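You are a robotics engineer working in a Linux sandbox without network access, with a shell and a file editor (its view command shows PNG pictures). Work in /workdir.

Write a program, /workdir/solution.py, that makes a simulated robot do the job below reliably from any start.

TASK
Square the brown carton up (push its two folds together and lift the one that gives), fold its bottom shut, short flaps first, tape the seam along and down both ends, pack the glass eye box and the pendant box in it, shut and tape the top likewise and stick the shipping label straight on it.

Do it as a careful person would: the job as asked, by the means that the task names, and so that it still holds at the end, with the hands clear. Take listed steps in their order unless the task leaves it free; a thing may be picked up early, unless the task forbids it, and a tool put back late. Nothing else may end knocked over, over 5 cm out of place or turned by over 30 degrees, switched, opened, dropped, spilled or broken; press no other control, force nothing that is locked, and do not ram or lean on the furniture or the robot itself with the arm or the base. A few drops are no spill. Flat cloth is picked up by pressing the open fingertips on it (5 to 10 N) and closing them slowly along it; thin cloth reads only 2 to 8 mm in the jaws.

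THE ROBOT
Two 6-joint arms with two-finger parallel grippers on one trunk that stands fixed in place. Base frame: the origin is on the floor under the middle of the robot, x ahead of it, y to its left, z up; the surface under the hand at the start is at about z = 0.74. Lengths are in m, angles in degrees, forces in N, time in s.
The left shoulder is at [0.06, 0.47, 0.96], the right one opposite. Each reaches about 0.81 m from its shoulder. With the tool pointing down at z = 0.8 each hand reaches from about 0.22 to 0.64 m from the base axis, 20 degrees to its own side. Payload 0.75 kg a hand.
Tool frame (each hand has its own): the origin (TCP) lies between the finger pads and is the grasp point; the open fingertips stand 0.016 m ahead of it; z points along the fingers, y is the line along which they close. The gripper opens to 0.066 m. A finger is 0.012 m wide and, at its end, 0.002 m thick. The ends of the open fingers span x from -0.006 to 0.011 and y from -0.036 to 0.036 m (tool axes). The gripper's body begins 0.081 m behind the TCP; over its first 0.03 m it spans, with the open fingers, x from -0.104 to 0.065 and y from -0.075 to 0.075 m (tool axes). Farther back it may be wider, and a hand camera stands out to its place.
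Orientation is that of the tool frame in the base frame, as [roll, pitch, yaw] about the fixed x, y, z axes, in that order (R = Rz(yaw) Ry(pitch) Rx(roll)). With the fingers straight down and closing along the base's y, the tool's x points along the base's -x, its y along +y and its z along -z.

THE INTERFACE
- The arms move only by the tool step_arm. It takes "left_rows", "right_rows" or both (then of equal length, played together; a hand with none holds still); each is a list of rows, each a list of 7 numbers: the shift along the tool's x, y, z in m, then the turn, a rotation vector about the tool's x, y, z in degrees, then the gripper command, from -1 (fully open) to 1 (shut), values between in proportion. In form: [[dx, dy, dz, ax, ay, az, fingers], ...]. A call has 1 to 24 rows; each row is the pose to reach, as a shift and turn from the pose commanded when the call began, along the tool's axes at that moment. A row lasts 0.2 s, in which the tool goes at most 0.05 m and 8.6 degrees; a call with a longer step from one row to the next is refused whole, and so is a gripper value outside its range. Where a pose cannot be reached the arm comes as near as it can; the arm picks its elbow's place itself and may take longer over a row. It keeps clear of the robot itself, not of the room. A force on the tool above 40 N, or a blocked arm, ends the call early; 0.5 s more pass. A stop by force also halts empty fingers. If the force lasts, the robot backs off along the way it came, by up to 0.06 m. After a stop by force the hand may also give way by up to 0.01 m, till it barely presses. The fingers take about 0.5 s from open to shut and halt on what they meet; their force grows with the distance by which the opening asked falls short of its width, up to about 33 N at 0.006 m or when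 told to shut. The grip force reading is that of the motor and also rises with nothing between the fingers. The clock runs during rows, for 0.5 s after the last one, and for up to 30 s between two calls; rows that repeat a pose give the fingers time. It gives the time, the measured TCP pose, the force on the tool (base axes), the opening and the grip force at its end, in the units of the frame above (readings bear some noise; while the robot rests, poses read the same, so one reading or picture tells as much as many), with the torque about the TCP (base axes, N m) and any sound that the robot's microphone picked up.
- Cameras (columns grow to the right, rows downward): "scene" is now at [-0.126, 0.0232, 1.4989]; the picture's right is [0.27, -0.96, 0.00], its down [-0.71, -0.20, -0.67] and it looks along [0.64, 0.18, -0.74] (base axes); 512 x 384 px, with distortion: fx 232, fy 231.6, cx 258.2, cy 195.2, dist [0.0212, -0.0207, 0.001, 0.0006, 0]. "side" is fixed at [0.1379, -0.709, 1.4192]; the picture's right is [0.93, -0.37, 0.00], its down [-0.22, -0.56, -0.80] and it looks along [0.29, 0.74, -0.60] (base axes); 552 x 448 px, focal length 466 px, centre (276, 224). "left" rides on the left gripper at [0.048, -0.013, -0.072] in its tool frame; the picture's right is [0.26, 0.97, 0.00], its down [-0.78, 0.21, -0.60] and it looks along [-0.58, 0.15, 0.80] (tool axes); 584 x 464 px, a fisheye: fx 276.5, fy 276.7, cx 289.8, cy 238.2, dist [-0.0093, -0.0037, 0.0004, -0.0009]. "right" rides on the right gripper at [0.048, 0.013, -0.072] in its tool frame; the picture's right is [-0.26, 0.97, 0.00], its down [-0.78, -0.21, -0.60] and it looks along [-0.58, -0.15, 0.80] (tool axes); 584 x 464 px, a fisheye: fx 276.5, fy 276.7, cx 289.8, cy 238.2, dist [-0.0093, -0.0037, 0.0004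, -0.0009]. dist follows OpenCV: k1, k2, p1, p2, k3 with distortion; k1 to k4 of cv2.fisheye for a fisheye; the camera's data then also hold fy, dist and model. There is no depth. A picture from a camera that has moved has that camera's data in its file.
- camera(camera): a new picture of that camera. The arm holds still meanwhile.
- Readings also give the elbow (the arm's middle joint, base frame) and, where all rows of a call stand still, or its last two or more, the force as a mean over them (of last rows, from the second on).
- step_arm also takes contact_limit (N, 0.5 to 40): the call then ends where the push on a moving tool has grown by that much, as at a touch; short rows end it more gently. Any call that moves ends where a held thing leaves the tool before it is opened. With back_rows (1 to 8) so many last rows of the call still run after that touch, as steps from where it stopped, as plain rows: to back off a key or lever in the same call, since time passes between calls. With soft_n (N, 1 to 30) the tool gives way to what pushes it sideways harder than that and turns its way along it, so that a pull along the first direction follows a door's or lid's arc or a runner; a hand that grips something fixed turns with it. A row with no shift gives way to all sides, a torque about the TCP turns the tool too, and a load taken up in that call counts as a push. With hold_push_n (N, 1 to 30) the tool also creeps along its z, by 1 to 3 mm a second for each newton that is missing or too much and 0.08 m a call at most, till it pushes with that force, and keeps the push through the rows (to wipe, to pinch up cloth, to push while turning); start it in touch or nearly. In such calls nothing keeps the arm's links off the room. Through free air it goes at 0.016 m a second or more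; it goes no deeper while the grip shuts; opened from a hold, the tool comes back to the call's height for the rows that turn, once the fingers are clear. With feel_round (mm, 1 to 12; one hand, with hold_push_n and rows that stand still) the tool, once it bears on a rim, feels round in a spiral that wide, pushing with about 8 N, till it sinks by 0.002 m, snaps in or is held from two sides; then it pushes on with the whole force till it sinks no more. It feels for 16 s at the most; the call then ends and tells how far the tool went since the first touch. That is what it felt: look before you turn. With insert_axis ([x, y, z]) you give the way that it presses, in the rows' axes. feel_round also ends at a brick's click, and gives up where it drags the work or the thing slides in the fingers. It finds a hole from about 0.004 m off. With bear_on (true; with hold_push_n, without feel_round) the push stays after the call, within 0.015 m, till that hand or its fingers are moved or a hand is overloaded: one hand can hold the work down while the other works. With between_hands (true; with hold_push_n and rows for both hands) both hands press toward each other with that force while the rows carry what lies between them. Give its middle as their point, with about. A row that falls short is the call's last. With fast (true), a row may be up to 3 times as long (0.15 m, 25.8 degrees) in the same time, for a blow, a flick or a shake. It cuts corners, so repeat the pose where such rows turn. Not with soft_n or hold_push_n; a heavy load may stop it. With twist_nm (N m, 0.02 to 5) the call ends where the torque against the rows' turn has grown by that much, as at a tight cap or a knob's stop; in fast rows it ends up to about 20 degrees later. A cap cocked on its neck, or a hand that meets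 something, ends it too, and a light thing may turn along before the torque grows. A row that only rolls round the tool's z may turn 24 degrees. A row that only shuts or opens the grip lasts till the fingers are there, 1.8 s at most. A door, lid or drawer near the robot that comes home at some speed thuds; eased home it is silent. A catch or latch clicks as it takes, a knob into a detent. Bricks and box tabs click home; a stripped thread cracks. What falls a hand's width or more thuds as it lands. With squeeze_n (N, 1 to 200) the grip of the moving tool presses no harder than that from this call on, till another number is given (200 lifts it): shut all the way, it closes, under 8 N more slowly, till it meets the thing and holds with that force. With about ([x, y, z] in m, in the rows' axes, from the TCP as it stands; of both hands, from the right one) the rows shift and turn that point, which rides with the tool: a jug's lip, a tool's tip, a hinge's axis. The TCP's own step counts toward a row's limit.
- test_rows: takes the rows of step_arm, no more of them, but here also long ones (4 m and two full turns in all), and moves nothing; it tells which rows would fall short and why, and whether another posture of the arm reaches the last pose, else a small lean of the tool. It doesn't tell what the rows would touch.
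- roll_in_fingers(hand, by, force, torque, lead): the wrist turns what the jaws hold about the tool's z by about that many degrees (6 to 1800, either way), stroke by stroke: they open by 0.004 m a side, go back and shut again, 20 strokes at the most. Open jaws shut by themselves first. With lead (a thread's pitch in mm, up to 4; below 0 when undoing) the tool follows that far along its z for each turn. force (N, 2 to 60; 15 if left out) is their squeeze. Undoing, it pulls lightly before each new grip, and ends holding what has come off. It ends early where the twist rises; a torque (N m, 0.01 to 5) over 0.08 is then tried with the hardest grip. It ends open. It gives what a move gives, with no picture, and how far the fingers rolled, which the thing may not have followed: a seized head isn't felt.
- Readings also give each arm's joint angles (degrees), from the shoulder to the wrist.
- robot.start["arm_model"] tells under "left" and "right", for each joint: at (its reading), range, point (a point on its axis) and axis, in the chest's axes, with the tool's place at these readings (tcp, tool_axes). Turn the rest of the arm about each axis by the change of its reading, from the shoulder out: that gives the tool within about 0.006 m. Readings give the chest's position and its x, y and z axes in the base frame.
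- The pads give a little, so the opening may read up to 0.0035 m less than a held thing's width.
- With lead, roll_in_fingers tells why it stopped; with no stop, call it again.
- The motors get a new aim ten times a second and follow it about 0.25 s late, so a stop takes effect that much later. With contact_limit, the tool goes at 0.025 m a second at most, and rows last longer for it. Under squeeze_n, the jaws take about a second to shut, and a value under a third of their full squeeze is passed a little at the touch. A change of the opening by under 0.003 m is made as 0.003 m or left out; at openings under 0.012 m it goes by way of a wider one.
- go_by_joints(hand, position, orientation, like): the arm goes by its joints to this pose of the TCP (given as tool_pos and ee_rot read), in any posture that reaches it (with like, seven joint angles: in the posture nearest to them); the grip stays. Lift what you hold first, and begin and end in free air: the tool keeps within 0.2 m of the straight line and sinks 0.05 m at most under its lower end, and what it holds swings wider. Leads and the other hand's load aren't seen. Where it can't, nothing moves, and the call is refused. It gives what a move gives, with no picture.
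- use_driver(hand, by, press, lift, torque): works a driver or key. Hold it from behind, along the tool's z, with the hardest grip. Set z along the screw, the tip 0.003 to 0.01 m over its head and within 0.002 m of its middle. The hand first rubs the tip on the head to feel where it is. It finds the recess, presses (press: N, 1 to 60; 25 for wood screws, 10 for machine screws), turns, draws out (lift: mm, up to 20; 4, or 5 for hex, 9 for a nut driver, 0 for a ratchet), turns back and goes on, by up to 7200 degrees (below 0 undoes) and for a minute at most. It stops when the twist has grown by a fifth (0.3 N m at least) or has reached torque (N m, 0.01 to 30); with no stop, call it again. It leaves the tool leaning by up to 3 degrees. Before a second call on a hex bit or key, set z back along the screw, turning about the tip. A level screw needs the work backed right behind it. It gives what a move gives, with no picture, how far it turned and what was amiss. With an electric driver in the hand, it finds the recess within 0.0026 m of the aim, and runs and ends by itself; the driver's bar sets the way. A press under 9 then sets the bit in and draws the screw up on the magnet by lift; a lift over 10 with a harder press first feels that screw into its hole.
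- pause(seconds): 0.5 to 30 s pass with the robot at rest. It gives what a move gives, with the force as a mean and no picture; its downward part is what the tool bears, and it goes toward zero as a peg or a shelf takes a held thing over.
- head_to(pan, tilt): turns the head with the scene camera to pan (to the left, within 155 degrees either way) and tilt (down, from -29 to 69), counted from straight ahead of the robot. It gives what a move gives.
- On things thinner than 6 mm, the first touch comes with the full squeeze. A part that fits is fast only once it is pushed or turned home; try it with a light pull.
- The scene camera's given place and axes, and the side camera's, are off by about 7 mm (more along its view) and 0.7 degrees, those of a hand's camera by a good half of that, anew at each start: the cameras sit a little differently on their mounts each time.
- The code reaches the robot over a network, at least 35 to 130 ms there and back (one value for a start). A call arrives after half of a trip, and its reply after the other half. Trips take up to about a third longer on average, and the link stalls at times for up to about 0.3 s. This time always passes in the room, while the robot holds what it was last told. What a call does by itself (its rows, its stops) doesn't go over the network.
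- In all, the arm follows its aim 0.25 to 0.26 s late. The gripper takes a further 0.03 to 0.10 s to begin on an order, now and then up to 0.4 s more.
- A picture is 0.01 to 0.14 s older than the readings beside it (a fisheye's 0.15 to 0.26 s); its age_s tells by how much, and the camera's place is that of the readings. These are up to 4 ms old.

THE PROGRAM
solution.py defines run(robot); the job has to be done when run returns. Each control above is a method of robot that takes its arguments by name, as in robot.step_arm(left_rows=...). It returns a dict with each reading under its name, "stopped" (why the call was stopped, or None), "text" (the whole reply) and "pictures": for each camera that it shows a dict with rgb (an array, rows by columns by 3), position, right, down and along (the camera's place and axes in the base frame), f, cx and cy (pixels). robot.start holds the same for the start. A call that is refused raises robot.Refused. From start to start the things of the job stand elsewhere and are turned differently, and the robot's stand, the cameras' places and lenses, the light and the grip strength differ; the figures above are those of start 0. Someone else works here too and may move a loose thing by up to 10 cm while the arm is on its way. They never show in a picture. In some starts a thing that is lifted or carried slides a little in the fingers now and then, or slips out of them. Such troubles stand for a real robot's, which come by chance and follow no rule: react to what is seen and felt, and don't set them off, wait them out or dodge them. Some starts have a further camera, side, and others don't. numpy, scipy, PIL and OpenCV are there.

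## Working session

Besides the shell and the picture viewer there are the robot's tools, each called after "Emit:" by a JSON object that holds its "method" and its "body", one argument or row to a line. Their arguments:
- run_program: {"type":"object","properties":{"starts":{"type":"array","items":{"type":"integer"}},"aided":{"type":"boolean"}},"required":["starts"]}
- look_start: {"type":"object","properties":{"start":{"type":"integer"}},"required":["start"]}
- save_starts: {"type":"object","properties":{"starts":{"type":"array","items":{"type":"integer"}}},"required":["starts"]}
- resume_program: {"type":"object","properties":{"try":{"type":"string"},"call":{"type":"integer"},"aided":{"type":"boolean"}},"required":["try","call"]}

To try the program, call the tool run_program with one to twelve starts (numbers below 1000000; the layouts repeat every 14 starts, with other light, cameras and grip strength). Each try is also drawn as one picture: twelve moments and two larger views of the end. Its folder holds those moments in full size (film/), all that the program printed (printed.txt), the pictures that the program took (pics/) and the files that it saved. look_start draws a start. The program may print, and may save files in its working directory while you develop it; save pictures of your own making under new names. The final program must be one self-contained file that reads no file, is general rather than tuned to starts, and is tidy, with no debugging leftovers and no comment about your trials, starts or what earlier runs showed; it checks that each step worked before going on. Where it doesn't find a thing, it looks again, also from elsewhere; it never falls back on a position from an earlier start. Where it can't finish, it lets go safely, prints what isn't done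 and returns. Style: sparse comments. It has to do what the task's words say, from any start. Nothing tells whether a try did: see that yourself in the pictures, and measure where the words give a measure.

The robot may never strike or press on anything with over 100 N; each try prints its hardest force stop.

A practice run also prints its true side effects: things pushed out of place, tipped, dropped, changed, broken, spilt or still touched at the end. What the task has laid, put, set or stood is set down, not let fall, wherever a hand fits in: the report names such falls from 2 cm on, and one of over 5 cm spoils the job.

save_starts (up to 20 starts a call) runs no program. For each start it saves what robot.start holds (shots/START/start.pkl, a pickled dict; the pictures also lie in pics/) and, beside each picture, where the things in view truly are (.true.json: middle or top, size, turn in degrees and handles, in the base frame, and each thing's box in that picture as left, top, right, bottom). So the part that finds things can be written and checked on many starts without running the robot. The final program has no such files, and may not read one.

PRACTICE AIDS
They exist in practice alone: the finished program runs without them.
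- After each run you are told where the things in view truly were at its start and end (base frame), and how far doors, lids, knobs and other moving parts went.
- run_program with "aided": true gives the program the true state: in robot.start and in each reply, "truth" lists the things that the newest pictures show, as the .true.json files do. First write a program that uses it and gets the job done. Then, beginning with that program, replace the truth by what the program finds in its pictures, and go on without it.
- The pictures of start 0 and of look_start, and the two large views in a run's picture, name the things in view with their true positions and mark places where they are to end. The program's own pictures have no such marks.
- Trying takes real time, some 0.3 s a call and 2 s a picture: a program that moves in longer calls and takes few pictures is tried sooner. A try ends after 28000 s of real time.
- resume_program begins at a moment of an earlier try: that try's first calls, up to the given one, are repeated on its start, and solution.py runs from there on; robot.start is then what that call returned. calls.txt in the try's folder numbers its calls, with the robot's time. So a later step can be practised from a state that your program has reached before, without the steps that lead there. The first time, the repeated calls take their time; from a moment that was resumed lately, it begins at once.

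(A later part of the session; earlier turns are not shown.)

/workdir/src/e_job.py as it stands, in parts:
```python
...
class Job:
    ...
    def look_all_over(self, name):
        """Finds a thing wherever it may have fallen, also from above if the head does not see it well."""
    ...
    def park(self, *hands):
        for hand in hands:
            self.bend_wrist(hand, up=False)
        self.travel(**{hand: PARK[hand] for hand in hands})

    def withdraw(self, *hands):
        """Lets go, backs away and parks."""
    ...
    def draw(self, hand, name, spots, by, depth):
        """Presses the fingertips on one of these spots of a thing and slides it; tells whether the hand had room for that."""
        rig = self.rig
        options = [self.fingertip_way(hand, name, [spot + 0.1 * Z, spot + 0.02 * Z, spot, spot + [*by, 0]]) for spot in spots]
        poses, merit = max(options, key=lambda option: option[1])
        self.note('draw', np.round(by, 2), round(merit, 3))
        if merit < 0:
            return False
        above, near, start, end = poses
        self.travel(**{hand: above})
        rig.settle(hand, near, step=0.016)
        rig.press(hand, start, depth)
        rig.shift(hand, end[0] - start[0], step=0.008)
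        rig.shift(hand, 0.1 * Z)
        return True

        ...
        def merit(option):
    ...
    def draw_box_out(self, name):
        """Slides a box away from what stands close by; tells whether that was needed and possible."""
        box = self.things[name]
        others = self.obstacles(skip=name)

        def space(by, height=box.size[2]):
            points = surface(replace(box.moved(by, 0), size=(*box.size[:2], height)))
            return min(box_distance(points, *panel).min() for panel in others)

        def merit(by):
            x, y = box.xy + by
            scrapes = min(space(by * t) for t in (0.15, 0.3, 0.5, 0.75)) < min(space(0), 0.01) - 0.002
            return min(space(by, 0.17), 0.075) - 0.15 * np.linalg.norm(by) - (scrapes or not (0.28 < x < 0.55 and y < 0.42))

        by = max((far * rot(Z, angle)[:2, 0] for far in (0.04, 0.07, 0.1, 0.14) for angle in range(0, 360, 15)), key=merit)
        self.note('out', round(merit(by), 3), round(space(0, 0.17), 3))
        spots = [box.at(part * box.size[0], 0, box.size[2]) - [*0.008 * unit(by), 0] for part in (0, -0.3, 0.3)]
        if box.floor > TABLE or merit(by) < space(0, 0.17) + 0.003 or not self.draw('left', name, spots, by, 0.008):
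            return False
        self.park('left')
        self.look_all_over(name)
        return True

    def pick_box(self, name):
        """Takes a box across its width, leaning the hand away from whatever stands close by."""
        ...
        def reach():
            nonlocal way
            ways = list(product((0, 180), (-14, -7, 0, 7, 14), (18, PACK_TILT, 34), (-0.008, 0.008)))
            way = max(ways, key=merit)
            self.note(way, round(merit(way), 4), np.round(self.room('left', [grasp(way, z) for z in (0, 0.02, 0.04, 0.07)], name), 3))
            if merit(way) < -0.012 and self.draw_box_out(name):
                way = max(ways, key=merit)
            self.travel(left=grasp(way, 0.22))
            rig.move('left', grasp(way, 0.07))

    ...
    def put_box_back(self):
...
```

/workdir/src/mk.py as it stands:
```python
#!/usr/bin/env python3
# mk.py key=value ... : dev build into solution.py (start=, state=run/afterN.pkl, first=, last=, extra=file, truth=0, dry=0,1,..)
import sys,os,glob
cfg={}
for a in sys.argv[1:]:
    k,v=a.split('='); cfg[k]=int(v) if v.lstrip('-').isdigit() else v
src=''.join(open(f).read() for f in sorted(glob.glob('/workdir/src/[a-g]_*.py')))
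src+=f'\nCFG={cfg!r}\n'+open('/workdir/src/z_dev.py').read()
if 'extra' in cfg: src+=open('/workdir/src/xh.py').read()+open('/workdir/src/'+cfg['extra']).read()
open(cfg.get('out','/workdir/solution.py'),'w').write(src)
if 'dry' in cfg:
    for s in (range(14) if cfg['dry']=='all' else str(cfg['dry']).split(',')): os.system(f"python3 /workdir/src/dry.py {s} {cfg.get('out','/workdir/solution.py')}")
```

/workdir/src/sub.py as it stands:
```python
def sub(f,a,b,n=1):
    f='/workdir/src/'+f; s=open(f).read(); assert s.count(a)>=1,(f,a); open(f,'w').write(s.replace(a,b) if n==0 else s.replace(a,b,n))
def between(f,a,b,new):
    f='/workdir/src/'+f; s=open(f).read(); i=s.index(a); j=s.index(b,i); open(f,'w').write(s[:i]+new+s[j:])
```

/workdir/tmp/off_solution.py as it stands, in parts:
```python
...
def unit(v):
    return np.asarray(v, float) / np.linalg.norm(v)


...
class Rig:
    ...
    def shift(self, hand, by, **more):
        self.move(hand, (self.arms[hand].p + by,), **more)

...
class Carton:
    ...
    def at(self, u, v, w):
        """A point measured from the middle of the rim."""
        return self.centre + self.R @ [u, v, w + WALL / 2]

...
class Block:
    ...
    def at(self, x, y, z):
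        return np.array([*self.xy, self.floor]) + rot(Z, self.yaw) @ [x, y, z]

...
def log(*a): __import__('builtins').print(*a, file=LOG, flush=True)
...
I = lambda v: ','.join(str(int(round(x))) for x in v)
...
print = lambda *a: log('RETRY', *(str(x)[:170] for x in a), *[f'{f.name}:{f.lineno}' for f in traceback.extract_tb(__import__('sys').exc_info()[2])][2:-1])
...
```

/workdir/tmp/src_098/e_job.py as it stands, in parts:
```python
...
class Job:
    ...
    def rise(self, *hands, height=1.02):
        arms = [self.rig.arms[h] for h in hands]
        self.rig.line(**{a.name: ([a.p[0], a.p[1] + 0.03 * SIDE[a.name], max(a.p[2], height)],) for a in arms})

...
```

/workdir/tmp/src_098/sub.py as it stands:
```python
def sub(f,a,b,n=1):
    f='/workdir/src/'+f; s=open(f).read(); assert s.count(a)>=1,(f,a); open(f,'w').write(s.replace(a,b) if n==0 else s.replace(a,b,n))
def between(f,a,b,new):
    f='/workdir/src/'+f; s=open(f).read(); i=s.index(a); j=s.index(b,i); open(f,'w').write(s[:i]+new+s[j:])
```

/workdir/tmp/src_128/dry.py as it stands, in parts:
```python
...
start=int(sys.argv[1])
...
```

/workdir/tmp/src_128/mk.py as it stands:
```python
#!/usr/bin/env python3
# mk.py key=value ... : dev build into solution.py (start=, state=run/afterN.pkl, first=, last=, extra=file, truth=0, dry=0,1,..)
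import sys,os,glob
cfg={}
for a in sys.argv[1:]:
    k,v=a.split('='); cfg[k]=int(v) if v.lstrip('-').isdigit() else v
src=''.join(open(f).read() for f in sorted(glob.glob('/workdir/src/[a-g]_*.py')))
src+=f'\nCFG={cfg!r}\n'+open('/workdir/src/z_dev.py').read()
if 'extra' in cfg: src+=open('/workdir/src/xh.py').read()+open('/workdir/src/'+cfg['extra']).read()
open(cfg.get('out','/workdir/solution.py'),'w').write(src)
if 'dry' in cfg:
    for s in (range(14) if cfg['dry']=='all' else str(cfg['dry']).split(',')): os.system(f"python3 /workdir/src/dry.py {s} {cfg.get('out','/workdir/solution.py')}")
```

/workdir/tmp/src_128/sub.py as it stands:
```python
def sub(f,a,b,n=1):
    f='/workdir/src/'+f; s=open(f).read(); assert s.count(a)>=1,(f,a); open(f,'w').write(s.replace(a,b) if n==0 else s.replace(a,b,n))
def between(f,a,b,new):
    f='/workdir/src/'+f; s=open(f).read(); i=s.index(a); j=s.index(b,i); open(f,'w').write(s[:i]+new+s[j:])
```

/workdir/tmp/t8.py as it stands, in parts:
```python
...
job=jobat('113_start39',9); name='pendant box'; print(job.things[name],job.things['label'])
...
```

```bash
cd /workdir; sed -n '/STEP 10/,$p' runs/129_start70/log.txt | grep -v detour | cut -c1-150 | head -70; grep SAVED runs/129_start70/log.txt | tr '\n' ' '
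```

```text
STEP 10 <lambda>
  NOTE (0, 7, 26, 0.008) -0.0134 [0.005 0.004 0.009 0.021]
  NOTE out 0.064 0.019
  NOTE draw [-0.06  0.03] 0.031
451 827s l(410,240,956) e0,0,-2 r0 F3,-3,-1 w0.0  
452 828s l(410,240,896) e0,1,-1 r0 F1,0,1 w0.0  
453 830s l(410,240,816) e0,1,0 r0 F0,0,2 w0.0  
454 831s l(410,240,796) e1,1,0 r0 F0,0,2 w0.0  
455 832s l(410,240,788) e1,1,0 r0 F1,0,2 w0.0  
456 833s l(410,240,780) e1,1,-1 r0 F0,0,2 w0.0  
457 835s l(349,275,780) e2,0,0 r0 F3,-1,-2 w0.0  
458 837s l(349,275,880) e2,-1,1 r0 F1,0,-3 w0.0  
459 839s l(300,330,1050) e0,-3,3 r0 F1,-1,-2 w65.7  
460 840s l(300,330,1050) e-1,-3,3 r0 F0,-1,-3 w65.7  
  SEE 461 s q0.78/0.86 purple (324,229,740) y-69 | e5,-1 a0.7
462 841s l(300,330,1050) e-1,-3,4 r0 F0,0,-2 w65.7  
463 842s l(300,330,1050) e-1,-3,4 r0 F0,-1,-1 w65.7  
464 844s l(327,221,994) e-1,0,0 r0 F0,0,2 w65.7  
465 846s l(327,221,844) e0,0,0 r1 F0,1,2 w65.7  
  SEE 466 l q0.65/0.55 purple (320,236,740) y-70 | e1,6 a0.4
467 847s l(323,228,814) e0,0,-1 r0 F1,1,2 w65.7  
  SEE 468 l q0.72/0.42 purple (322,235,740) y-69 | e3,5 a0.7
469 848s l(323,228,804) e-1,1,-1 r0 F0,0,1 w65.7  
470 850s l(323,228,774) e0,2,-1 r0 F-1,1,2 w65.7  
471 851s l(323,227,775) e1,1,-2 r1 F-1,0,-2 w65.7  
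472 854s l(323,227,775) e3,0,-1 r0 F0,0,1 w51.2  
473 856s l(323,227,805) e1,-1,-1 r0 F0,-1,-3 w51.2  
474 858s l(323,227,995) e0,1,-2 r0 F0,0,-3 w51.2  
  SEE 475 s q0.89/0.87 (373,-64,785) az-90.9 sh91.4 L-20 R-19 F1 K0 | e8,1,0 a1.1 TRUE sh92 L-20 R-20 F1 K-1 t90
476 862s l(382,-24,998) e-2,-1,-2 r0 F-4,7,-3 w51.2  
477 863s l(381,-34,976) e1,1,0 r1 F-3,7,-3 w51.2  
  SEE 478 s q0.71/0.73 (373,-64,785) az-90.7 sh91.5 L-20 R-20 F1 K-0 | e8,2,0 a1.3 TRUE sh92 L-20 R-20 F1 K-1 t90
479 865s l(381,-34,976) e0,0,-4 r1 F2,-5,1 w51.2  
480 866s l(381,-34,979) e0,0,-7 r1 F1,-1,-1 w51.2  
481 867s l(381,-34,982) e1,-1,-4 r0 F-2,5,-3 w51.2  
482 868s l(381,-33,980) e0,0,-6 r0 F4,-10,1 w51.2  
483 870s l(381,-34,926) e-1,1,-1 r1 F0,1,0 w51.2  
484 871s l(388,-34,906) e0,2,-1 r0 F0,-1,1 w51.2  
485 873s l(388,-34,796) e1,2,-3 r1 F0,1,1 w51.2  
486 875s l(388,-34,778) e2,0,3 r0 F-1,1,6 w51.2  
487 877s l(388,-34,778) e2,0,3 r0 F2,-4,-1 w66.0  
488 880s l(388,-34,916) e1,1,-3 r0 F2,-1,-2 w66.0  
489 881s l(373,-24,978) e1,1,0 r0 F-4,7,-3 w66.0  
  PEEK 490 (365,-66,785) az-92.0 sh92.0 L-20 R-20 F1 K-1  p(-32,14,25)y-89t0 g(49,16,30)y-84t0 s(-251,137,73)y2t0
  NOTE PACKED 492 0.83
SAVED after10 call 492
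SAVED after0 call 66 SAVED after1 call 119 SAVED after2 call 146 SAVED after3 call 179 SAVED after4 call 189 SAVED after5 call 258 SAVED after6 call 295 SAVED after7 call 363 SAVED after8 call 422 SAVED after9 call 450 SAVED after10 call 492 
```

```bash
cd /workdir/src; cat > /tmp/ed.py <<'E'
from sub import *
f='e_job.py'
sub(f,'''        rig.shift(hand, end[0] - start[0], step=0.008)
''','''        if rig.arms[hand].rise() > depth / 3:
            rig.shift(hand, end[0] - start[0], step=0.008)
''')
sub(f,"if merit(way) < -0.012 and","if merit(way) < -0.016 and")
E
PYTHONPATH=. python3 /tmp/ed.py; cat > x4.py <<'E'
def extra(job):
    r=job.rig.robot
    def where(tag,n):
        t=r.T[n]; log('BOX',tag,r.n,n[:5],I(1000*np.array(t['centre'])),'y',t['yaw'],'t',t['tilt'])
    for n,goal in [('pendant box',(0.44,0.2)),('pendant box',(0.43,0.135)),('glass eye box',(0.29,0.125)),('glass eye box',(0.245,0.22)),('glass eye box',None),('pendant box',(0.36,0.13))]:
        try:
            job.look_all_over(n)
            if goal is None: goal=job.things['pendant box'].at(0,0,0)[:2]-(0.066,0)
            for _ in range(2):
                b=job.things[n]; by=goal-b.xy
                if np.linalg.norm(by)<0.012: break
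                job.draw('left',n,[b.at(0,0,b.size[2])-[*0.008*unit(by),0]],by,0.008); job.park('left'); job.look_all_over(n); where(f'put{goal}',n)
            job.pick_box(n); where('picked',n); job.put_box_back(); job.park('left')
        except Trouble as t: print(t); job.put_box_back(); job.withdraw('left')
E
python3 mk.py state=129_start70/after8.pkl last=8 extra=x4.py; cat xh.py
```

```text
def helpers(job):
    rig=job.rig; off=np.zeros(3)
    def pose(u,w,dip):
        p,R,g=job.roller(u,w,dip); return p+job.carton.R@off,R,g
    def go(u,w,dip,tag='',step=0.012,look=True,fix=0):
        rig.move('right',pose(u,w,dip),step=step,swing=2.5)
        if look:
            t=gun_log(job,tag)
            if fix and t is not None: off[:]+=fix*(np.array([u,0,w])-t)
    return go,off,pose,HALF_LONG+CARD/2+ROLLER,ROLLER+CARD/2
```

Emit:
{"method": "resume_program", "body": {
  "try": "129_start70",
  "call": 422,
  "aided": true
}}

```text
start 70: the program ran to its end; ended at 1191 s after 259 calls; force stops 0; side effects: none; picture: runs/130_start70/film.png
truly, at the start (base frame, m): brown carton middle [0.412, -0.028, 0.742], turned -90.0 degrees; glass eye box middle [0.297, 0.156, 0.765], turned -52.0 degrees; brown carton inside top [0.375, -0.028, 0.836], turned -90.0 degrees; pendant box middle [0.402, 0.206, 0.76], turned 94.0 degrees; shipping label middle [0.51, 0.18, 0.815], turned -90.0 degrees; brown carton left bottom flap middle [0.326, -0.015, 0.749], turned to 0.0 degrees (shut 90.0, open 0.0); brown carton front bottom flap middle [0.322, -0.028, 0.742], turned to 0.0 degrees (shut 90.0, open 0.0); brown carton left wall middle [0.412, -0.015, 0.749], turned to 2.0 degrees (shut 90.0, open 0.0); brown carton back bottom flap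 middle [0.322, -0.212, 0.752], turned to 0.0 degrees (shut 90.0, open 0.0); brown carton back wall middle [0.412, -0.212, 0.752], turned to 178.0 degrees (shut 90.0, open 0.0); brown carton right bottom flap middle [0.326, -0.225, 0.745], turned to -0.0 degrees (shut 90.0, open 0.0); label feeder middle [0.536, 0.18, 0.777], turned -90.0 degrees; brown carton right wall middle [0.412, -0.225, 0.745], turned to 2.0 degrees (shut 90.0, open 0.0); brown carton left top flap middle [0.498, -0.015, 0.749], turned to 0.0 degrees (shut 90.0, open 0.0); brown carton front top flap middle [0.502, -0.028, 0.742], turned to 0.0 degrees (shut 90.0, open 0.0); brown carton back top flap middle [0.502, -0.212, 0.752], turned to 0.0 degrees (shut 90.0, open 0.0)
truly, at the end (base frame, m): brown carton middle [0.265, -0.082, 0.785], turned 93.0 degrees; glass eye box middle [0.341, 0.162, 0.765], turned -54.0 degrees; brown carton inside top [0.359, -0.077, 0.748], turned 93.0 degrees; pendant box middle [0.39, 0.298, 0.76], turned 102.0 degrees; shipping label middle [0.51, 0.18, 0.815], turned -90.0 degrees; brown carton left top flap middle [0.367, -0.197, 0.868], turned to -20.5 degrees (shut 90.0, open 0.0); brown carton front top flap middle [0.266, -0.082, 0.875], turned to 1.2 degrees (shut 90.0, open 0.0); brown carton left wall middle [0.365, -0.18, 0.785], turned to 88.0 degrees (shut 90.0, open 0.0); brown carton right top flap middle [0.351, 0.047, 0.869], turned to -17.6 degrees (shut 90.0, open 0.0); brown carton back top flap middle [0.454, -0.065, 0.875], turned to -1.2 degrees (shut 90.0, open 0.0); red tape gun middle [0.481, -0.426, 0.769], turned 10.0 degrees; brown carton left bottom flap middle [0.361, -0.133, 0.746], turned to 89.7 degrees (shut 90.0, open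 0.0); label feeder middle [0.536, 0.18, 0.777], turned -90.0 degrees; brown carton front bottom flap middle [0.312, -0.079, 0.742], turned to 89.9 degrees (shut 90.0, open 0.0); brown carton right wall middle [0.353, 0.033, 0.785], turned to 88.0 degrees (shut 90.0, open 0.0); brown carton back wall middle [0.453, -0.065, 0.785], turned to 92.0 degrees (shut 90.0, open 0.0)
truly, parts that move: brown carton left bottom flap turns from 90 (shut) to 0 (open) degrees: 0 at the start, -40.8 to 96.6 on the way, 89.7 at the end; brown carton front bottom flap turns from 90 (shut) to 0 (open) degrees: 0 at the start, -2.2 to 90.4 on the way, 89.9 at the end; brown carton left wall turns from 90 (shut) to 0 (open) degrees: 2 at the start, 2 to 135 on the way, 88 at the end; brown carton back bottom flap turns from 90 (shut) to 0 (open) degrees: 0 at the start, -4.6 to 90.3 on the way, 89.8 at the end; brown carton back wall turns from 90 (shut) to 0 (open) degrees: 178 at the start, 45 to 178 on the way, 92 at the end; brown carton right bottom flap turns from 90 (shut) to 0 (open) degrees: -0 at the start, -41.1 to 94.1 on the way, 89.7 at the end; brown carton right wall turns from 90 (shut) to 0 (open) degrees: 2 at the start, 2 to 135 on the way, 88 at the end; brown carton left top flap turns from 90 (shut) to 0 (open) degrees: 0 at the start, -41 to 2.2 on the way, -20.5 at the end
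```

```bash
cd /workdir; grep -E "BOX|NOTE (out|draw|\()|RETRY|ERROR|REJ| w0.0" runs/130_start70/log.txt | grep -vE "l\([-0-9]+,[-0-9]+,(8[1-9][0-9]|9..|10..)\)" | cut -c1-130 | head -120
```

```text
  NOTE draw [ 0.03 -0.  ] 0.02
429 791s l(395,206,796) e0,-2,3 r0 F-2,1,8 w0.0  
430 792s l(395,206,790) e1,-2,7 r1 F-7,4,18 w0.0  
431 794s l(428,202,790) e1,-7,8 r1 F-7,4,11 w0.0  
BOX put(0.44, 0.2) 437 penda 436,197,760 y 93.0 t 0
  NOTE (0, 14, 26, -0.008) -0.0662 [-0.005 -0.    -0.     0.019]
  NOTE out 0.04 0.008
  NOTE draw [-0.07  0.12] 0.009
440 808s l(434,228,794) e0,-3,4 r0 F-6,5,14 w0.0  
441 809s l(434,228,790) e2,-4,8 r1 F-7,5,17 w0.0  
442 814s l(364,349,790) e6,-7,8 r2 F4,-5,6 w0.0  
BOX picked 458 penda 372,317,760 y 93.0 t 0
  NOTE draw [ 0.05 -0.18] 0.017
474 864s l(370,330,794) e4,1,1 r0 F-2,0,1 w0.0  
475 865s l(370,330,787) e5,1,1 r1 F-3,1,2 w0.0  
476 866s l(370,330,780) e5,0,1 r1 F-1,0,3 w0.0  
BOX put(0.43, 0.135) 482 penda 313,337,760 y 94.0 t 0
  NOTE draw [ 0.11 -0.2 ] 0.016
486 881s l(309,348,794) e6,-1,4 r1 F-7,2,15 w0.0  
487 882s l(309,348,790) e8,-2,7 r2 F-10,2,25 w0.0  
489 889s l(422,149,790) e8,0,8 r1 F-5,5,11 w0.0  
BOX put(0.43, 0.135) 500 penda 429,137,760 y 95.0 t 0
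  NOTE (0, 14, 26, -0.008) -0.0627 [-0.002 -0.    -0.     0.019]
  NOTE out 0.015 0.0
  NOTE draw [-0.03  0.03] 0.011
BOX picked 528 penda 405,162,760 y 96.0 t 0
  NOTE draw [-0.01 -0.03] 0.022
542 970s l(310,170,804) e1,-1,4 r0 F-2,4,14 w0.0  
543 970s l(310,170,800) e2,-1,7 r1 F-5,9,21 w0.0  
544 972s l(296,140,800) e13,1,8 r2 F0,6,13 w0.0  
BOX put(0.29, 0.125) 550 glass 295,126,765 y -51.0 t 0
  NOTE (0, -14, 26, -0.008) -0.0066 [0.013 0.023 0.036 0.03 ]
BOX picked 564 glass 295,126,765 y -51.0 t 0
  NOTE draw [-0.05  0.1 ] 0.02
578 1024s l(305,118,804) e-1,-1,4 r0 F-2,4,12 w0.0  
579 1025s l(305,118,800) e-1,-1,7 r1 F-4,8,19 w0.0  
580 1028s l(252,220,800) e7,-6,8 r2 F4,-2,4 w0.0  
BOX put(0.245, 0.22) 586 glass 247,217,765 y -51.0 t 0
  NOTE (180, -7, 26, -0.008) -0.0042 [0.014 0.016 0.022 0.032]
BOX picked 597 glass 247,217,765 y -51.0 t 0
  NOTE draw [ 0.09 -0.05] 0.024
612 1086s l(247,223,806) e0,0,2 r0 F-1,5,13 w0.0  
613 1087s l(247,223,800) e1,-1,8 r1 F-5,12,28 w0.0  
614 1090s l(338,171,800) e-1,-6,8 r1 F-8,4,17 w0.0  
BOX put[0.343 0.163] 620 glass 337,158,765 y -52.0 t 0
  NOTE (0, 7, 26, -0.008) -0.0102 [0.007 0.017 0.034 0.039]
BOX picked 630 glass 337,158,765 y -52.0 t 0
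  NOTE draw [-0.07 -0.04] -0.011
BOX put(0.36, 0.13) 648 penda 420,165,760 y 102.0 t 0
  NOTE draw [-0.08 -0.04] -0.013
BOX put(0.36, 0.13) 653 penda 420,165,760 y 102.0 t 0
  NOTE (0, 0, 34, -0.008) -0.0567 [-0.003  0.     0.     0.011]
  NOTE out 0.011 -0.002
  NOTE draw [-0.04  0.14] 0.026
656 1150s l(421,200,796) e0,-2,3 r0 F-2,1,8 w0.0  
657 1151s l(421,200,791) e2,-3,7 r1 F-4,3,16 w0.0  
658 1155s l(385,335,791) e5,-8,7 r2 F3,-5,5 w0.0  
BOX picked 674 penda 388,297,760 y 102.0 t 0
```

```bash
cd /workdir/src; cat > /tmp/ed.py <<'E'
from sub import *
f='e_job.py'
sub(f,"rise() > depth / 3","rise() > depth / 2")
sub(f,"self.draw('left', name, spots, by, 0.008)","self.draw('left', name, spots, by, 0.005)")
E
PYTHONPATH=. python3 /tmp/ed.py; cd ..; cat tmp/tvu.py | head -40; python3 tmp/tvu.py 128_start66 128_start67 128_start68 128_start69 128_start71
```

```text
# tvu.py run.. : montage of the tape-check pictures of unaided runs
import sys,glob,json,os,numpy as np
from PIL import Image,ImageDraw
ims=[]
for run in sys.argv[1:]:
    fs=sorted(glob.glob(f'/workdir/runs/{run}/pics/*_right.json'),key=lambda f:int(os.path.basename(f).split('_')[0]))
    for f in fs:
        n=int(os.path.basename(f).split('_')[0]); j=json.load(open(f)); p=j.get('position')
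        if n>150 and p and p[1]>-0.33 and j['along'][1]>0.2:
            im=Image.open(f[:-4]+'png').convert('RGB').crop((120,40,460,400)).resize((204,216)); ImageDraw.Draw(im).text((3,3),f'{run[9:]}:{n}',fill=(255,0,0)); ims.append(im)
cols=min(7,len(ims)); W=Image.new('RGB',(204*cols,216*((len(ims)+cols-1)//cols)))
for i,m in enumerate(ims): W.paste(m,(i%cols*204,i//cols*216))
W.save('/workdir/tmp/m.png'); print(len(ims))
20
```

View /workdir/tmp/m.png

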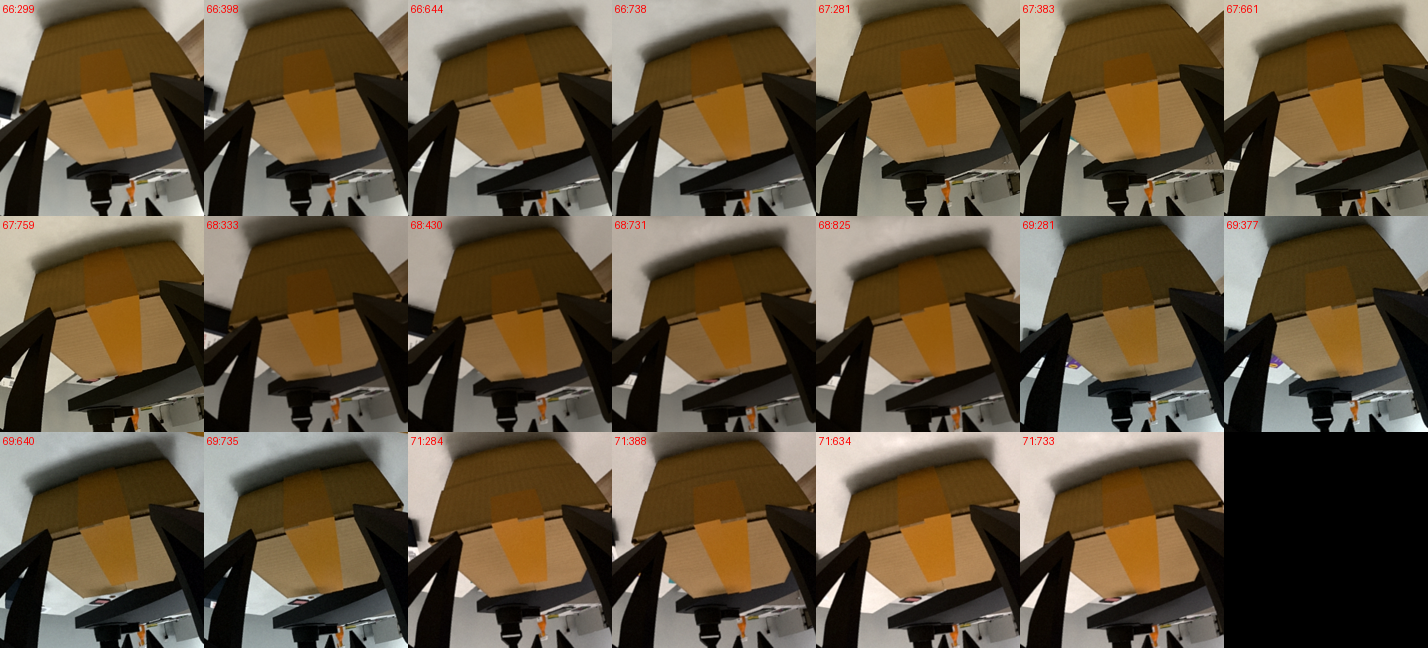

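```bash
cd /workdir/src; a=$(grep -n "squaring up and turning over" e_job.py | cut -d: -f1); b=$(grep -n -- "- taping" e_job.py | cut -d: -f1); sed -n "${a},${b}p" e_job.py
```

```text
    # ------------------------------------------------------------ squaring up and turning over

    def square_up(self):
        """Pushes the folds together, the left one on its lower wall and the right one on its upper, and lifts the right one."""
        rig, start = self.rig, self.carton.shear

        def squared(angle):
            """While it opens, the carton moves to the right so that the left hand can lean out of its way."""
            carton = self.carton.with_shear(90)
            t, (x, y, _) = np.clip((angle - max(start, 25)) / 40, 0, 1), carton.centre
            return carton.moved(t * np.array([np.clip(x, 0.36, 0.42) - x, np.clip(-0.17 - y, -0.11, 0)]), t * (-90 - carton.az))

        def place(hand, u, z, force, angle):
            Q = rot(Z, squared(angle).az)
            p = np.array([*squared(angle).centre[:2], TABLE]) + Q @ [u, -0.008, z + self.ground[hand]]
            return p + rig.arms[hand].give(p, SIDE[hand] * force * Q[:, 0]), Q

        def left(u, z, force=0.0, tilt=12, angle=0):
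            p, Q = place('left', u, z, force, angle)
            return by_tip(p, Q @ tool(0, tilt), SHUT)

        def right(u, z, force=0.0, angle=0):
            """One finger against the edge of the fold and the other just above the upper wall."""
            p, Q = place('right', u, z, force, angle)
            R = Q @ rot(Z, 30) @ rot(X, 17) @ tool(180, 0)
            return p - R @ [-0.0035, 0.033, 0.016], R, OPEN

        def fold(angle):
            return np.array([0.107 + 0.184 * cos(angle) + 0.004 * sin(angle), 0.184 * sin(angle) - 0.0065])

        def opened(angle):
            force = np.interp(angle, (9, 18, 40, 60), (self.push, 15, 6, 3))
            z = np.interp(angle, (12, 20, 50, 76, 90), (-0.002, 0.005, 0.009, 0.011, 0.016))
            return dict(left=left(-0.1125, z, force, np.interp(angle, (35, 90), (12, 56)), angle), right=right(*fold(angle), force, angle))

        def span():
            return (rig.right.tip() - rig.left.tip()) @ self.carton.R[:, 0]

        if start < 7:
            self.ground = dict.fromkeys(SIDE, 0.0)
            self.hover(lambda _: dict(left=left(-0.121, 0.05, tilt=3), right=right(0.305, 0.05)))
            rig.line(left=left(-0.121, 0.025, tilt=3), right=right(0.305, 0.025))
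            rig.line(step=0.008, left=left(-0.121, 0.008, tilt=3), right=right(0.305, 0.008))
            self.ground = {hand: rig.touch_down(hand) - pose[0][2] for hand, pose in (('left', left(0, 0, tilt=3)), ('right', right(0, 0)))}
            rig.line(step=0.008, left=left(-0.119, 0.001, tilt=6), right=right(0.303, 0.001))
            rig.line(step=0.004, left=left(-0.1125, 0), right=right(0.291, 0))
            if self.carton.centre[0] < 0.34:  # out from under the robot's deck
                rig.line(step=0.004, left=left(-0.1125, 0.001, 7), right=right(0.291, 0.001, 7))
                self.carton = self.carton.placed((0.36, self.carton.centre[1]), self.carton.az)
                rig.line(step=0.005, left=left(-0.1125, 0.001, 7), right=right(0.291, 0.001, 7))
            rig.line(step=0.004, left=left(-0.1125, -0.002, 9), right=right(0.291, 0, 9))
            flat = span()
            rig.move('right', right(0.29, 0.016, 9), step=0.003)
            rig.line(step=0.003, hold=3, **opened(7))
            rig.play(both([opened(angle) for angle in np.arange(8, 25, 1.5)]))
            self.note('span', round(1000 * (flat - span()), 1))
            if flat - span() < 0.01:
                rig.play(both([opened(angle) for angle in np.arange(22, 1, -2)]))
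                rig.line(step=0.006, left=left(-0.119, 0.004), right=right(0.303, 0.004))
                self.push += 3
                raise Trouble('the carton did not open')
        else:
            self.hover(lambda _: dict(left=left(-0.122, 0.06), right=right(*fold(start) + [0.018, 0.06])))
            rig.line(step=0.012, left=left(-0.122, 0.005), right=right(*fold(start) + [0.018, 0]))
            rig.line(step=0.004, **opened(start))
        rig.play(both([opened(angle) for angle in np.arange(25.5 if start < 7 else start, 90.1, 1.5)]))
        rig.line(step=0.003, left=left(-0.116, 0.011, 0, 56, 90), right=right(0.111, 0.1667, 0, 90))
        rig.shift('left', [0, 0.013, 0.003], step=0.002)
        rig.shift('left', [0, 0.025, 0.06])
        rig.shift('left', [0, 0.06, 0.08])
        self.carton = squared(90)
        if self.look().shear < 60:
            raise Trouble('the carton fell flat again')

    def near_flaps(self, carton, grip, bend=0, back=0.0):
        return {h: carton.pinch(name, -bend, 0.05, -18, grip, back, 0.07) for h, name in zip(SIDE, 'LR')}

    def take_near_flaps(self, *hands):
        rig = self.rig

        def poses(carton, back=0.0):
            return {h: pose for h, pose in self.near_flaps(carton, AJAR, back=back).items() if h in hands}

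        carton = self.hover(lambda carton: poses(carton, 0.05), lambda carton: poses(carton.raised(0.12), 0.06))
        rig.line(step=0.01, **poses(carton))
        rig.pinch(*hands)

    def set_creases(self):
        """Holds the carton folded past square for a while, so that it does not spring back flat."""
        rig = self.rig
        self.take_near_flaps('left')
        rig.shift('right', self.carton.R @ [0.05, 0.004, 0], step=0.006)
        rig.shift('right', self.carton.R @ [0.04, 0.09, 0])
        self.take_near_flaps('right')
        self.look()
        self.carton = carton = self.carton.with_shear(90).raised(0.008)
        square = self.near_flaps(carton, SHUT)
        rig.line(step=0.004, **square)

        def folded(shear):
            inward = carton.R[:, 0] * HALF_LONG * (1 - sin(shear))
            return dict(left=(square['left'][0] + inward - 2 * HALF_LONG * cos(shear) * Z,), right=(square['right'][0] - inward,))

        way = [folded(shear) for shear in np.arange(90, 141, 5)]
        rig.play(both(way))
        rig.pause(12)
        rig.play(both(way[::-1]))
        rig.check_hold('flap', 0.0008, 0.012, *SIDE)
        self.look()

    def stand_up(self, spot, az):
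        """Turns the end that the hands hold upward."""
        rig, carton = self.rig, self.carton
        below = WALL / 2 + (CARD / 2 if carton.far_end_shut else FLAP)
        carton = replace(carton, centre=np.array([*carton.centre[:2], TABLE + HALF_WIDE + 0.02]))
        rig.line(step=0.005, **self.near_flaps(carton, SHUT))
        way = [self.near_flaps(now, SHUT) for now in carton.way_to(FLIP_SPOT, -90)]
        for t in np.linspace(0, 1, 25)[1:]:
            pitch = 90 * (1 - t)
            height = TABLE + 0.02 + below * cos(pitch) + HALF_WIDE * sin(pitch)
            now = replace(carton, centre=np.array([*mix(FLIP_SPOT, spot, t), height]), pitch=pitch, az=mix(-90, az, t))
            way.append(self.near_flaps(now, SHUT, 42 * min(1, 1.5 * t)))
        rig.play(both(way))
        now.centre[2] = TABLE + below
        rig.line(step=0.005, **self.near_flaps(now, SHUT, 42))
        rig.line(**self.near_flaps(now, SHUT, 24))
        rig.line(hold=2, **self.near_flaps(now, AJAR, 22))
        self.carton = now
        self.look(L=-21, R=-21)

    def erect(self):
        """Brings the flat carton to stand square, bottom up."""
        def attempt():
            if self.carton.pitch:
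                if self.carton.shear < 62:
                    self.square_up()
                self.set_creases()
                self.stand_up(FOLD_SPOT, FOLD_AZ)

        def recover():
            self.withdraw(*SIDE)
            lying = Carton(np.array([*self.carton.centre[:2], TABLE + HALF_WIDE + CARD / 2]), -90, 90)
            standing = Carton(np.array([*lying.centre[:2], TABLE + WALL / 2 + FLAP]), -90).with_flaps(L=-15, R=-15)
            self.carton = self.find('carton', [standing, *(lying.with_shear(s) for s in (FLAT, 18, 36, 56, 78))], reach=0.2)

        self.persist(attempt, recover, 5)

    def flip(self):
        """Squeezes the end walls between the fingertips and lays the carton down, open end toward the robot."""
        rig, carton = self.rig, self.carton

        def hands(carton, gap):
            return {h: by_tip(carton.at(-s * (HALF_LONG + CARD / 2 + gap), -0.055, -WALL / 2),
                              carton.R @ rot(X, 45) @ tool(90 - 90 * s, 90), OPEN) for h, s in SIDE.items()}

        for hand in SIDE:
            self.bend_wrist(hand, up=True)
        carton = self.hover(lambda carton: hands(carton, 0.025), lambda carton: hands(carton.raised(0.12), 0.025))
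        rig.line(step=0.006, **hands(carton, -0.012))
        way = [hands(carton.raised(0.02 * t), -0.012) for t in (0.25, 0.5, 0.75, 1)]
        for t in np.linspace(0, 1, 25)[1:]:
            height = TABLE + 0.02 + (WALL / 2 + FLAP) * cos(90 * t) + HALF_WIDE * sin(90 * t)
            now = replace(carton, centre=np.array([*mix(carton.centre[:2], FLIP_SPOT, t), height]), pitch=-90 * t)
            way.append(hands(now, -0.012))
        rig.play(both(way))
        now.centre[2] = TABLE + HALF_WIDE
        rig.line(step=0.005, **hands(now, -0.012))
        rig.line(step=0.008, **hands(now, 0.025))
        self.carton = Carton(now.centre, now.az, 90, far_end_shut=True)
        rig.line(**{h: (arm.p + [0, 0.03 * SIDE[h], 0.17],) for h, arm in rig.arms.items()})
        self.park(*SIDE)
        self.look()

    def turn_over(self):
        """Stands the carton on its taped bottom."""
        rig = self.rig

        def attempt():
            if not self.carton.far_end_shut:
                self.slide_to(TAPE_SPOT, -90)
                self.park(*SIDE)
                self.flip()
            if self.carton.pitch:
                self.take_near_flaps(*SIDE)
                self.stand_up(PACK_SPOT, -90)
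                rig.line(**{h: (arm.p - 0.06 * arm.R[:, 2] + [-0.02, 0.01 * SIDE[h], 0],) for h, arm in rig.arms.items()})
                self.park(*SIDE)

        def recover():
            self.withdraw(*SIDE)
            xy = self.carton.centre[:2]
            upside_down = Carton(np.array([*xy, TABLE + WALL / 2 + FLAP]), -90, flaps=dict.fromkeys(FLAPS, 90.0))
            self.carton = self.find('carton', [
                *(upside_down.moved((0, 0), by) for by in (0, 60, 120)),
                Carton(np.array([*xy, TABLE + HALF_WIDE + CARD / 2]), -90, 90, far_end_shut=True),
                Carton(np.array([*xy, TABLE + WALL / 2 + CARD / 2]), -90, far_end_shut=True).with_flaps(L=-15, R=-15)], reach=0.2)

        self.persist(attempt, recover)

    # ------------------------------------------------------------ folding

    def fold_short_flaps(self):
        rig = self.rig

        def hands(carton, left, right, grip, back=0.0):
            return dict(left=carton.pinch('L', left, 0.03, 0, grip, back), right=carton.pinch('R', right, 0.04, 36, grip, back))

        def around(carton, back=0.0):
            return hands(carton, carton.flaps['L'], carton.flaps['R'], AJAR, back)

        def take():
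            if any(np.linalg.norm(rig.arms[h].p - pose[0]) > 0.08 for h, pose in around(self.carton).items()):
                self.hover(lambda carton: around(carton, 0.06))
            rig.line(step=0.015, **around(self.carton))
            rig.pinch(*SIDE)

        self.persist(take, lambda: (self.withdraw(*SIDE), self.look()))
        carton = self.carton.placed(FOLD_SPOT, FOLD_AZ)
        rig.line(step=0.01, **hands(carton.raised(0.003), -28, -22, SHUT))
        rig.line(**hands(carton.raised(-0.002), -30, -22, SHUT))
        rig.play({'right': [hands(carton, -30, t, SHUT)['right'] for t in (*np.linspace(-22, 46, 14), *np.linspace(46, 22, 6))]})
        rig.grip(hold=2, right=AJAR)
        rig.shift('right', -0.06 * rig.right.R[:, 2])
        self.carton = carton
        carton = self.look(L=-30, R=20)

        def on_right(angle):
            rest = (95 - angle) / 75
            return carton.push('R', angle, 0.07, 0.016, carton.R @ rot(Y, min(95 - angle, 22)) @ tool(-90, 1 + 12 * rest))

        def on_left(angle):
            return carton.push('L', angle, 0.078 - 0.028 * max(0, angle / 95), 0.008, carton.R @ tool(0, 48))

        rig.move('right', carton.push('R', 22, 0.19, 0.016, rig.right.R, AJAR, 0.04))
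        rig.travel(right=carton.push('R', 22, 0.15, 0.016, on_right(20)[1], SHUT, 0.04))
        rig.follow('right', [on_right(t) for t in np.linspace(0, 66, 10)])
        carton = self.look(R=64)

        # Half shut, the right flap backs the carton against the push on the left one.
        rig.move('left', carton.pinch('L', -21, 0.03, 0, AJAR), hold=2)
        rig.shift('left', 0.02 * Y - 0.05 * rig.left.R[:, 2])
        rig.move('left', carton.push('L', -21, 0.13, 0.008, on_left(0)[1], off=0.03))
        rig.follow('left', [on_left(t) for t in np.linspace(-42, 55, 13)])
        carton = self.look(L=50)
        rig.play(both([dict(left=on_left(mix(55, 95, t)), right=on_right(mix(66, 95, t))) for t in np.linspace(0.1, 1, 8)]))
        carton = self.check_folded(L=85, R=94)

        # The right hand spreads its fingers over both flaps.
        way = []
        for t in np.linspace(0, 1, 8):
            R = carton.R @ rot(Y, 7 * np.sqrt(abs(sin(180 * t)))) @ tool(-90, 1 + 11 * t)
            way.append(by_tip(carton.at(0.036, 0.016, -0.008) - R[:, 1] * 0.033 * t, R, 1 - 2 * t))
        rig.follow('right', way + way[-1:] * 2)
        rig.shift('left', carton.R @ [-0.04, 0, 0.03])
        rig.shift('left', carton.R @ [-0.04, 0, 0.04])
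        self.look(L=90, R=95)

    def crease(self, hand, name, pinch, angle):
        """Bends a flap in a pinch, which leaves the light carton where it is, and lets it go at rest."""
        rig, start = self.rig, self.carton.flaps[name]

        def take():
            rig.travel(**{hand: pinch(start, AJAR, 0.05)})
            rig.move(hand, pinch(start, AJAR), step=0.012)
            rig.pinch(hand)

        self.persist(take, lambda: (rig.grip(**{hand: AJAR}), rig.move(hand, pinch(start, AJAR, 0.05)), self.look()))
        way = (*np.arange(start, angle, 4.5), *[angle] * 4, *np.arange(angle, 0.55 * angle, -5))
        rig.play({hand: [pinch(t, SHUT) for t in way]})
        rig.move(hand, pinch(angle / 2, AJAR), hold=2)
        rig.move(hand, pinch(angle / 2, AJAR, 0.055))
        return self.look(**{name: angle / 2})

    def fold_long_flaps(self):
        rig = self.rig
        carton = self.crease('left', 'F', lambda t, grip, back=0.0: self.carton.pinch('F', t, -0.089, 70, grip, back, 0.07), 78)

        def near(angle):
            rest = (90 - angle) / 90
            return carton.R @ rot(X, 8 * rest) @ tool(0, 42 + 8 * rest)

        rig.travel(left=carton.push('F', 18, 0.075, -0.135, near(18), AJAR))
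        rig.follow('left', [carton.push('F', t, 0.07, -0.075, near(t)) for t in np.linspace(18, 98, 14)])
        carton = self.look(F=90)

        def far_pinch(angle, grip, back=0.0):
            p, R, _ = self.carton.pinch('K', angle, 0.076, -9, grip, back, 0.078)
            return p, R @ rot(Z, 180), grip

        rig.move('right', by_tip(carton.at(0.035, 0.016, 0.03), carton.R @ rot(Y, 12) @ tool(-90, 8), SHUT), step=0.015)
        rig.move('right', by_tip(carton.at(0.08, 0.02, 0.125), carton.R @ rot(Y, 25) @ tool(-110, 0)))
        carton = self.crease('right', 'K', far_pinch, 57)

        def far(angle):
            rest = (90 - angle) / 90
            return carton.R @ rot(X, -14 * rest) @ tool(180, 22 + 16 * rest)

        rig.move('right', carton.push('K', 8, 0.135, 0.075, far(8), AJAR))
        rig.follow('right', [carton.push('K', t, 0.075 - 0.012 * t / 90, 0.066, far(t)) for t in np.linspace(8, 97, 16)])
        carton = self.look(K=90)

        # The right hand spreads its fingers over the seam, and the left one takes its place.
        way = []
        for t in np.linspace(0, 1, 8):
            R = carton.R @ rot(X, -8 * np.sqrt(abs(sin(180 * t)))) @ tool(180, 22 + 13 * t)
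            way.append(by_tip(carton.at(0.07, 0.033, -0.005) + R[:, 1] * 0.033 * t, R, 1 - 2 * t))
        rig.follow('right', way + way[-1:] * 2)
        self.seat()
        self.check_folded(F=90, K=90)

    # ------------------------------------------------------------ turning the shut carton

    def holder(self, height, tilt=5):
        """The open left hand astride the seam."""
        return by_tip(self.carton.at(-0.074, 0, height), self.carton.R @ tool(40, tilt), OPEN)

    def seat(self):
        rig = self.rig
        if np.linalg.norm(rig.left.p - self.holder(0)[0]) > 0.08:
            self.hover(lambda _: dict(left=self.holder(0.03)))
        else:
            rig.move('left', (rig.left.true_pose()[0] + 0.018 * Z,))
            rig.resync('left')
            self.look()
        rig.move('left', self.holder(0.018))
        rig.press('left', self.holder(-0.004), 0.011)

    def drag(self, spot, az, force):
        """Takes the carton along between both hands."""
        rig, carton = self.rig, self.carton
        goal = carton.placed(spot, az)
        count = 1 + int(max(abs(az - carton.az) / 3.5, np.linalg.norm(goal.centre - carton.centre) / 0.008))
        way = []
        for t in [*np.arange(1, count + 1) / count, 1, 1]:
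            Q, poses = rot(Z, t * (az - carton.az)), {}
            for hand, arm in rig.arms.items():
                offset = Q @ (arm.p - carton.centre)
                p = mix(carton.centre, goal.centre, t) + offset
                motion = goal.centre - carton.centre + np.radians(az - carton.az) * np.cross(Z, offset)
                poses[hand] = p + arm.give(p, min(1, t * count / 3) * force * unit(motion)), Q @ arm.R
            way.append(poses)
        rig.play(both(way))
        self.carton = goal
        return self.look()

    def to_tape_spot(self):
        rig = self.rig
        rig.shift('right', self.carton.R @ [0.02, 0, 0.05])
        self.travel(right=self.carton.on_wall(90, -0.06, 0.025, 0.07))
        rig.move('right', self.carton.on_wall(90, -0.06, 0.02))
        rig.move('right', self.carton.on_wall(90, -0.06, 0), step=0.01)
        for _ in range(3):
            if self.drag(TAPE_SPOT, TAPE_AZ, 4).az > TAPE_AZ - 2.5:
                break
            rig.line(left=(rig.left.true_pose()[0] - 0.011 * Z,), right=self.carton.on_wall(90, -0.06, 0))
        rig.line(left=(rig.left.true_pose()[0] - 0.011 * Z,), right=self.carton.on_wall(90, -0.06, 0.02))
        rig.shift('right', 0.07 * Z)
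        self.look()

    def slide_to(self, spot, az):
        """Turns the taped carton in strokes, its corners between the open hands."""
        rig = self.rig

        def hands(carton, toward, gap, lift=0.0, squeeze=0.0):
            poses = {}
            for hand, side in (('left', toward), ('right', toward + 180)):
                p, R, grip = carton.on_corner(side, gap, lift)
                poses[hand] = p + rig.arms[hand].give(p, squeeze * carton.R @ rot(Z, side) @ X), R, grip
            return poses

        def plan(carton):
            """Which corners to take, and how far to turn them."""
            todo = az - carton.az
            facing = wrap(carton.az + 45, 90, -79 - 4 * np.sign(todo))
            return facing - carton.az, np.clip(facing + todo, -128, -30) - facing

        def stroke():
            toward, angle = plan(self.carton)
            self.travel(**hands(replace(self.carton, az=-135), 45, 0.04, 0.07))
            carton = self.hover(lambda carton: hands(carton, toward, 0.025, 0.06))
            rig.line(**hands(carton, toward, 0.02))
            rig.line(step=0.008, **hands(carton, toward, 0, squeeze=5))
            todo = az - carton.az
            way = [carton, *carton.way_to(spot, carton.az + (angle if abs(todo - angle) > 6 else todo + 1.5 * np.sign(todo)))]
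            rig.play(both([hands(now, toward, 0, squeeze=5) for now in way + way[-1:]]))
            rig.line(step=0.012, **hands(way[-1], toward, 0.02))
            rig.line(**hands(way[-1], toward, 0.025, 0.06))
            self.carton = way[-1]
            self.look()

        def recover():
            self.withdraw(*SIDE)
            self.carton = self.find('carton', [self.carton.moved((0, 0), by) for by in (0, -60, 60)], reach=0.2)

        for _ in range(7):
            if abs(az - self.carton.az) < 4 and np.linalg.norm(self.carton.centre[:2] - spot) < 0.012:
                break
            self.persist(stroke, recover)
        else:
            raise Trouble('the carton does not turn')
        self.carton.az = wrap(self.carton.az, 180, -70)

    def half_turn(self):
        self.slide_to(TAPE_SPOT, TAPE_AZ - 180)
        self.park('right')
        self.seat()

    # ------------------------------------------------------------ taping
```

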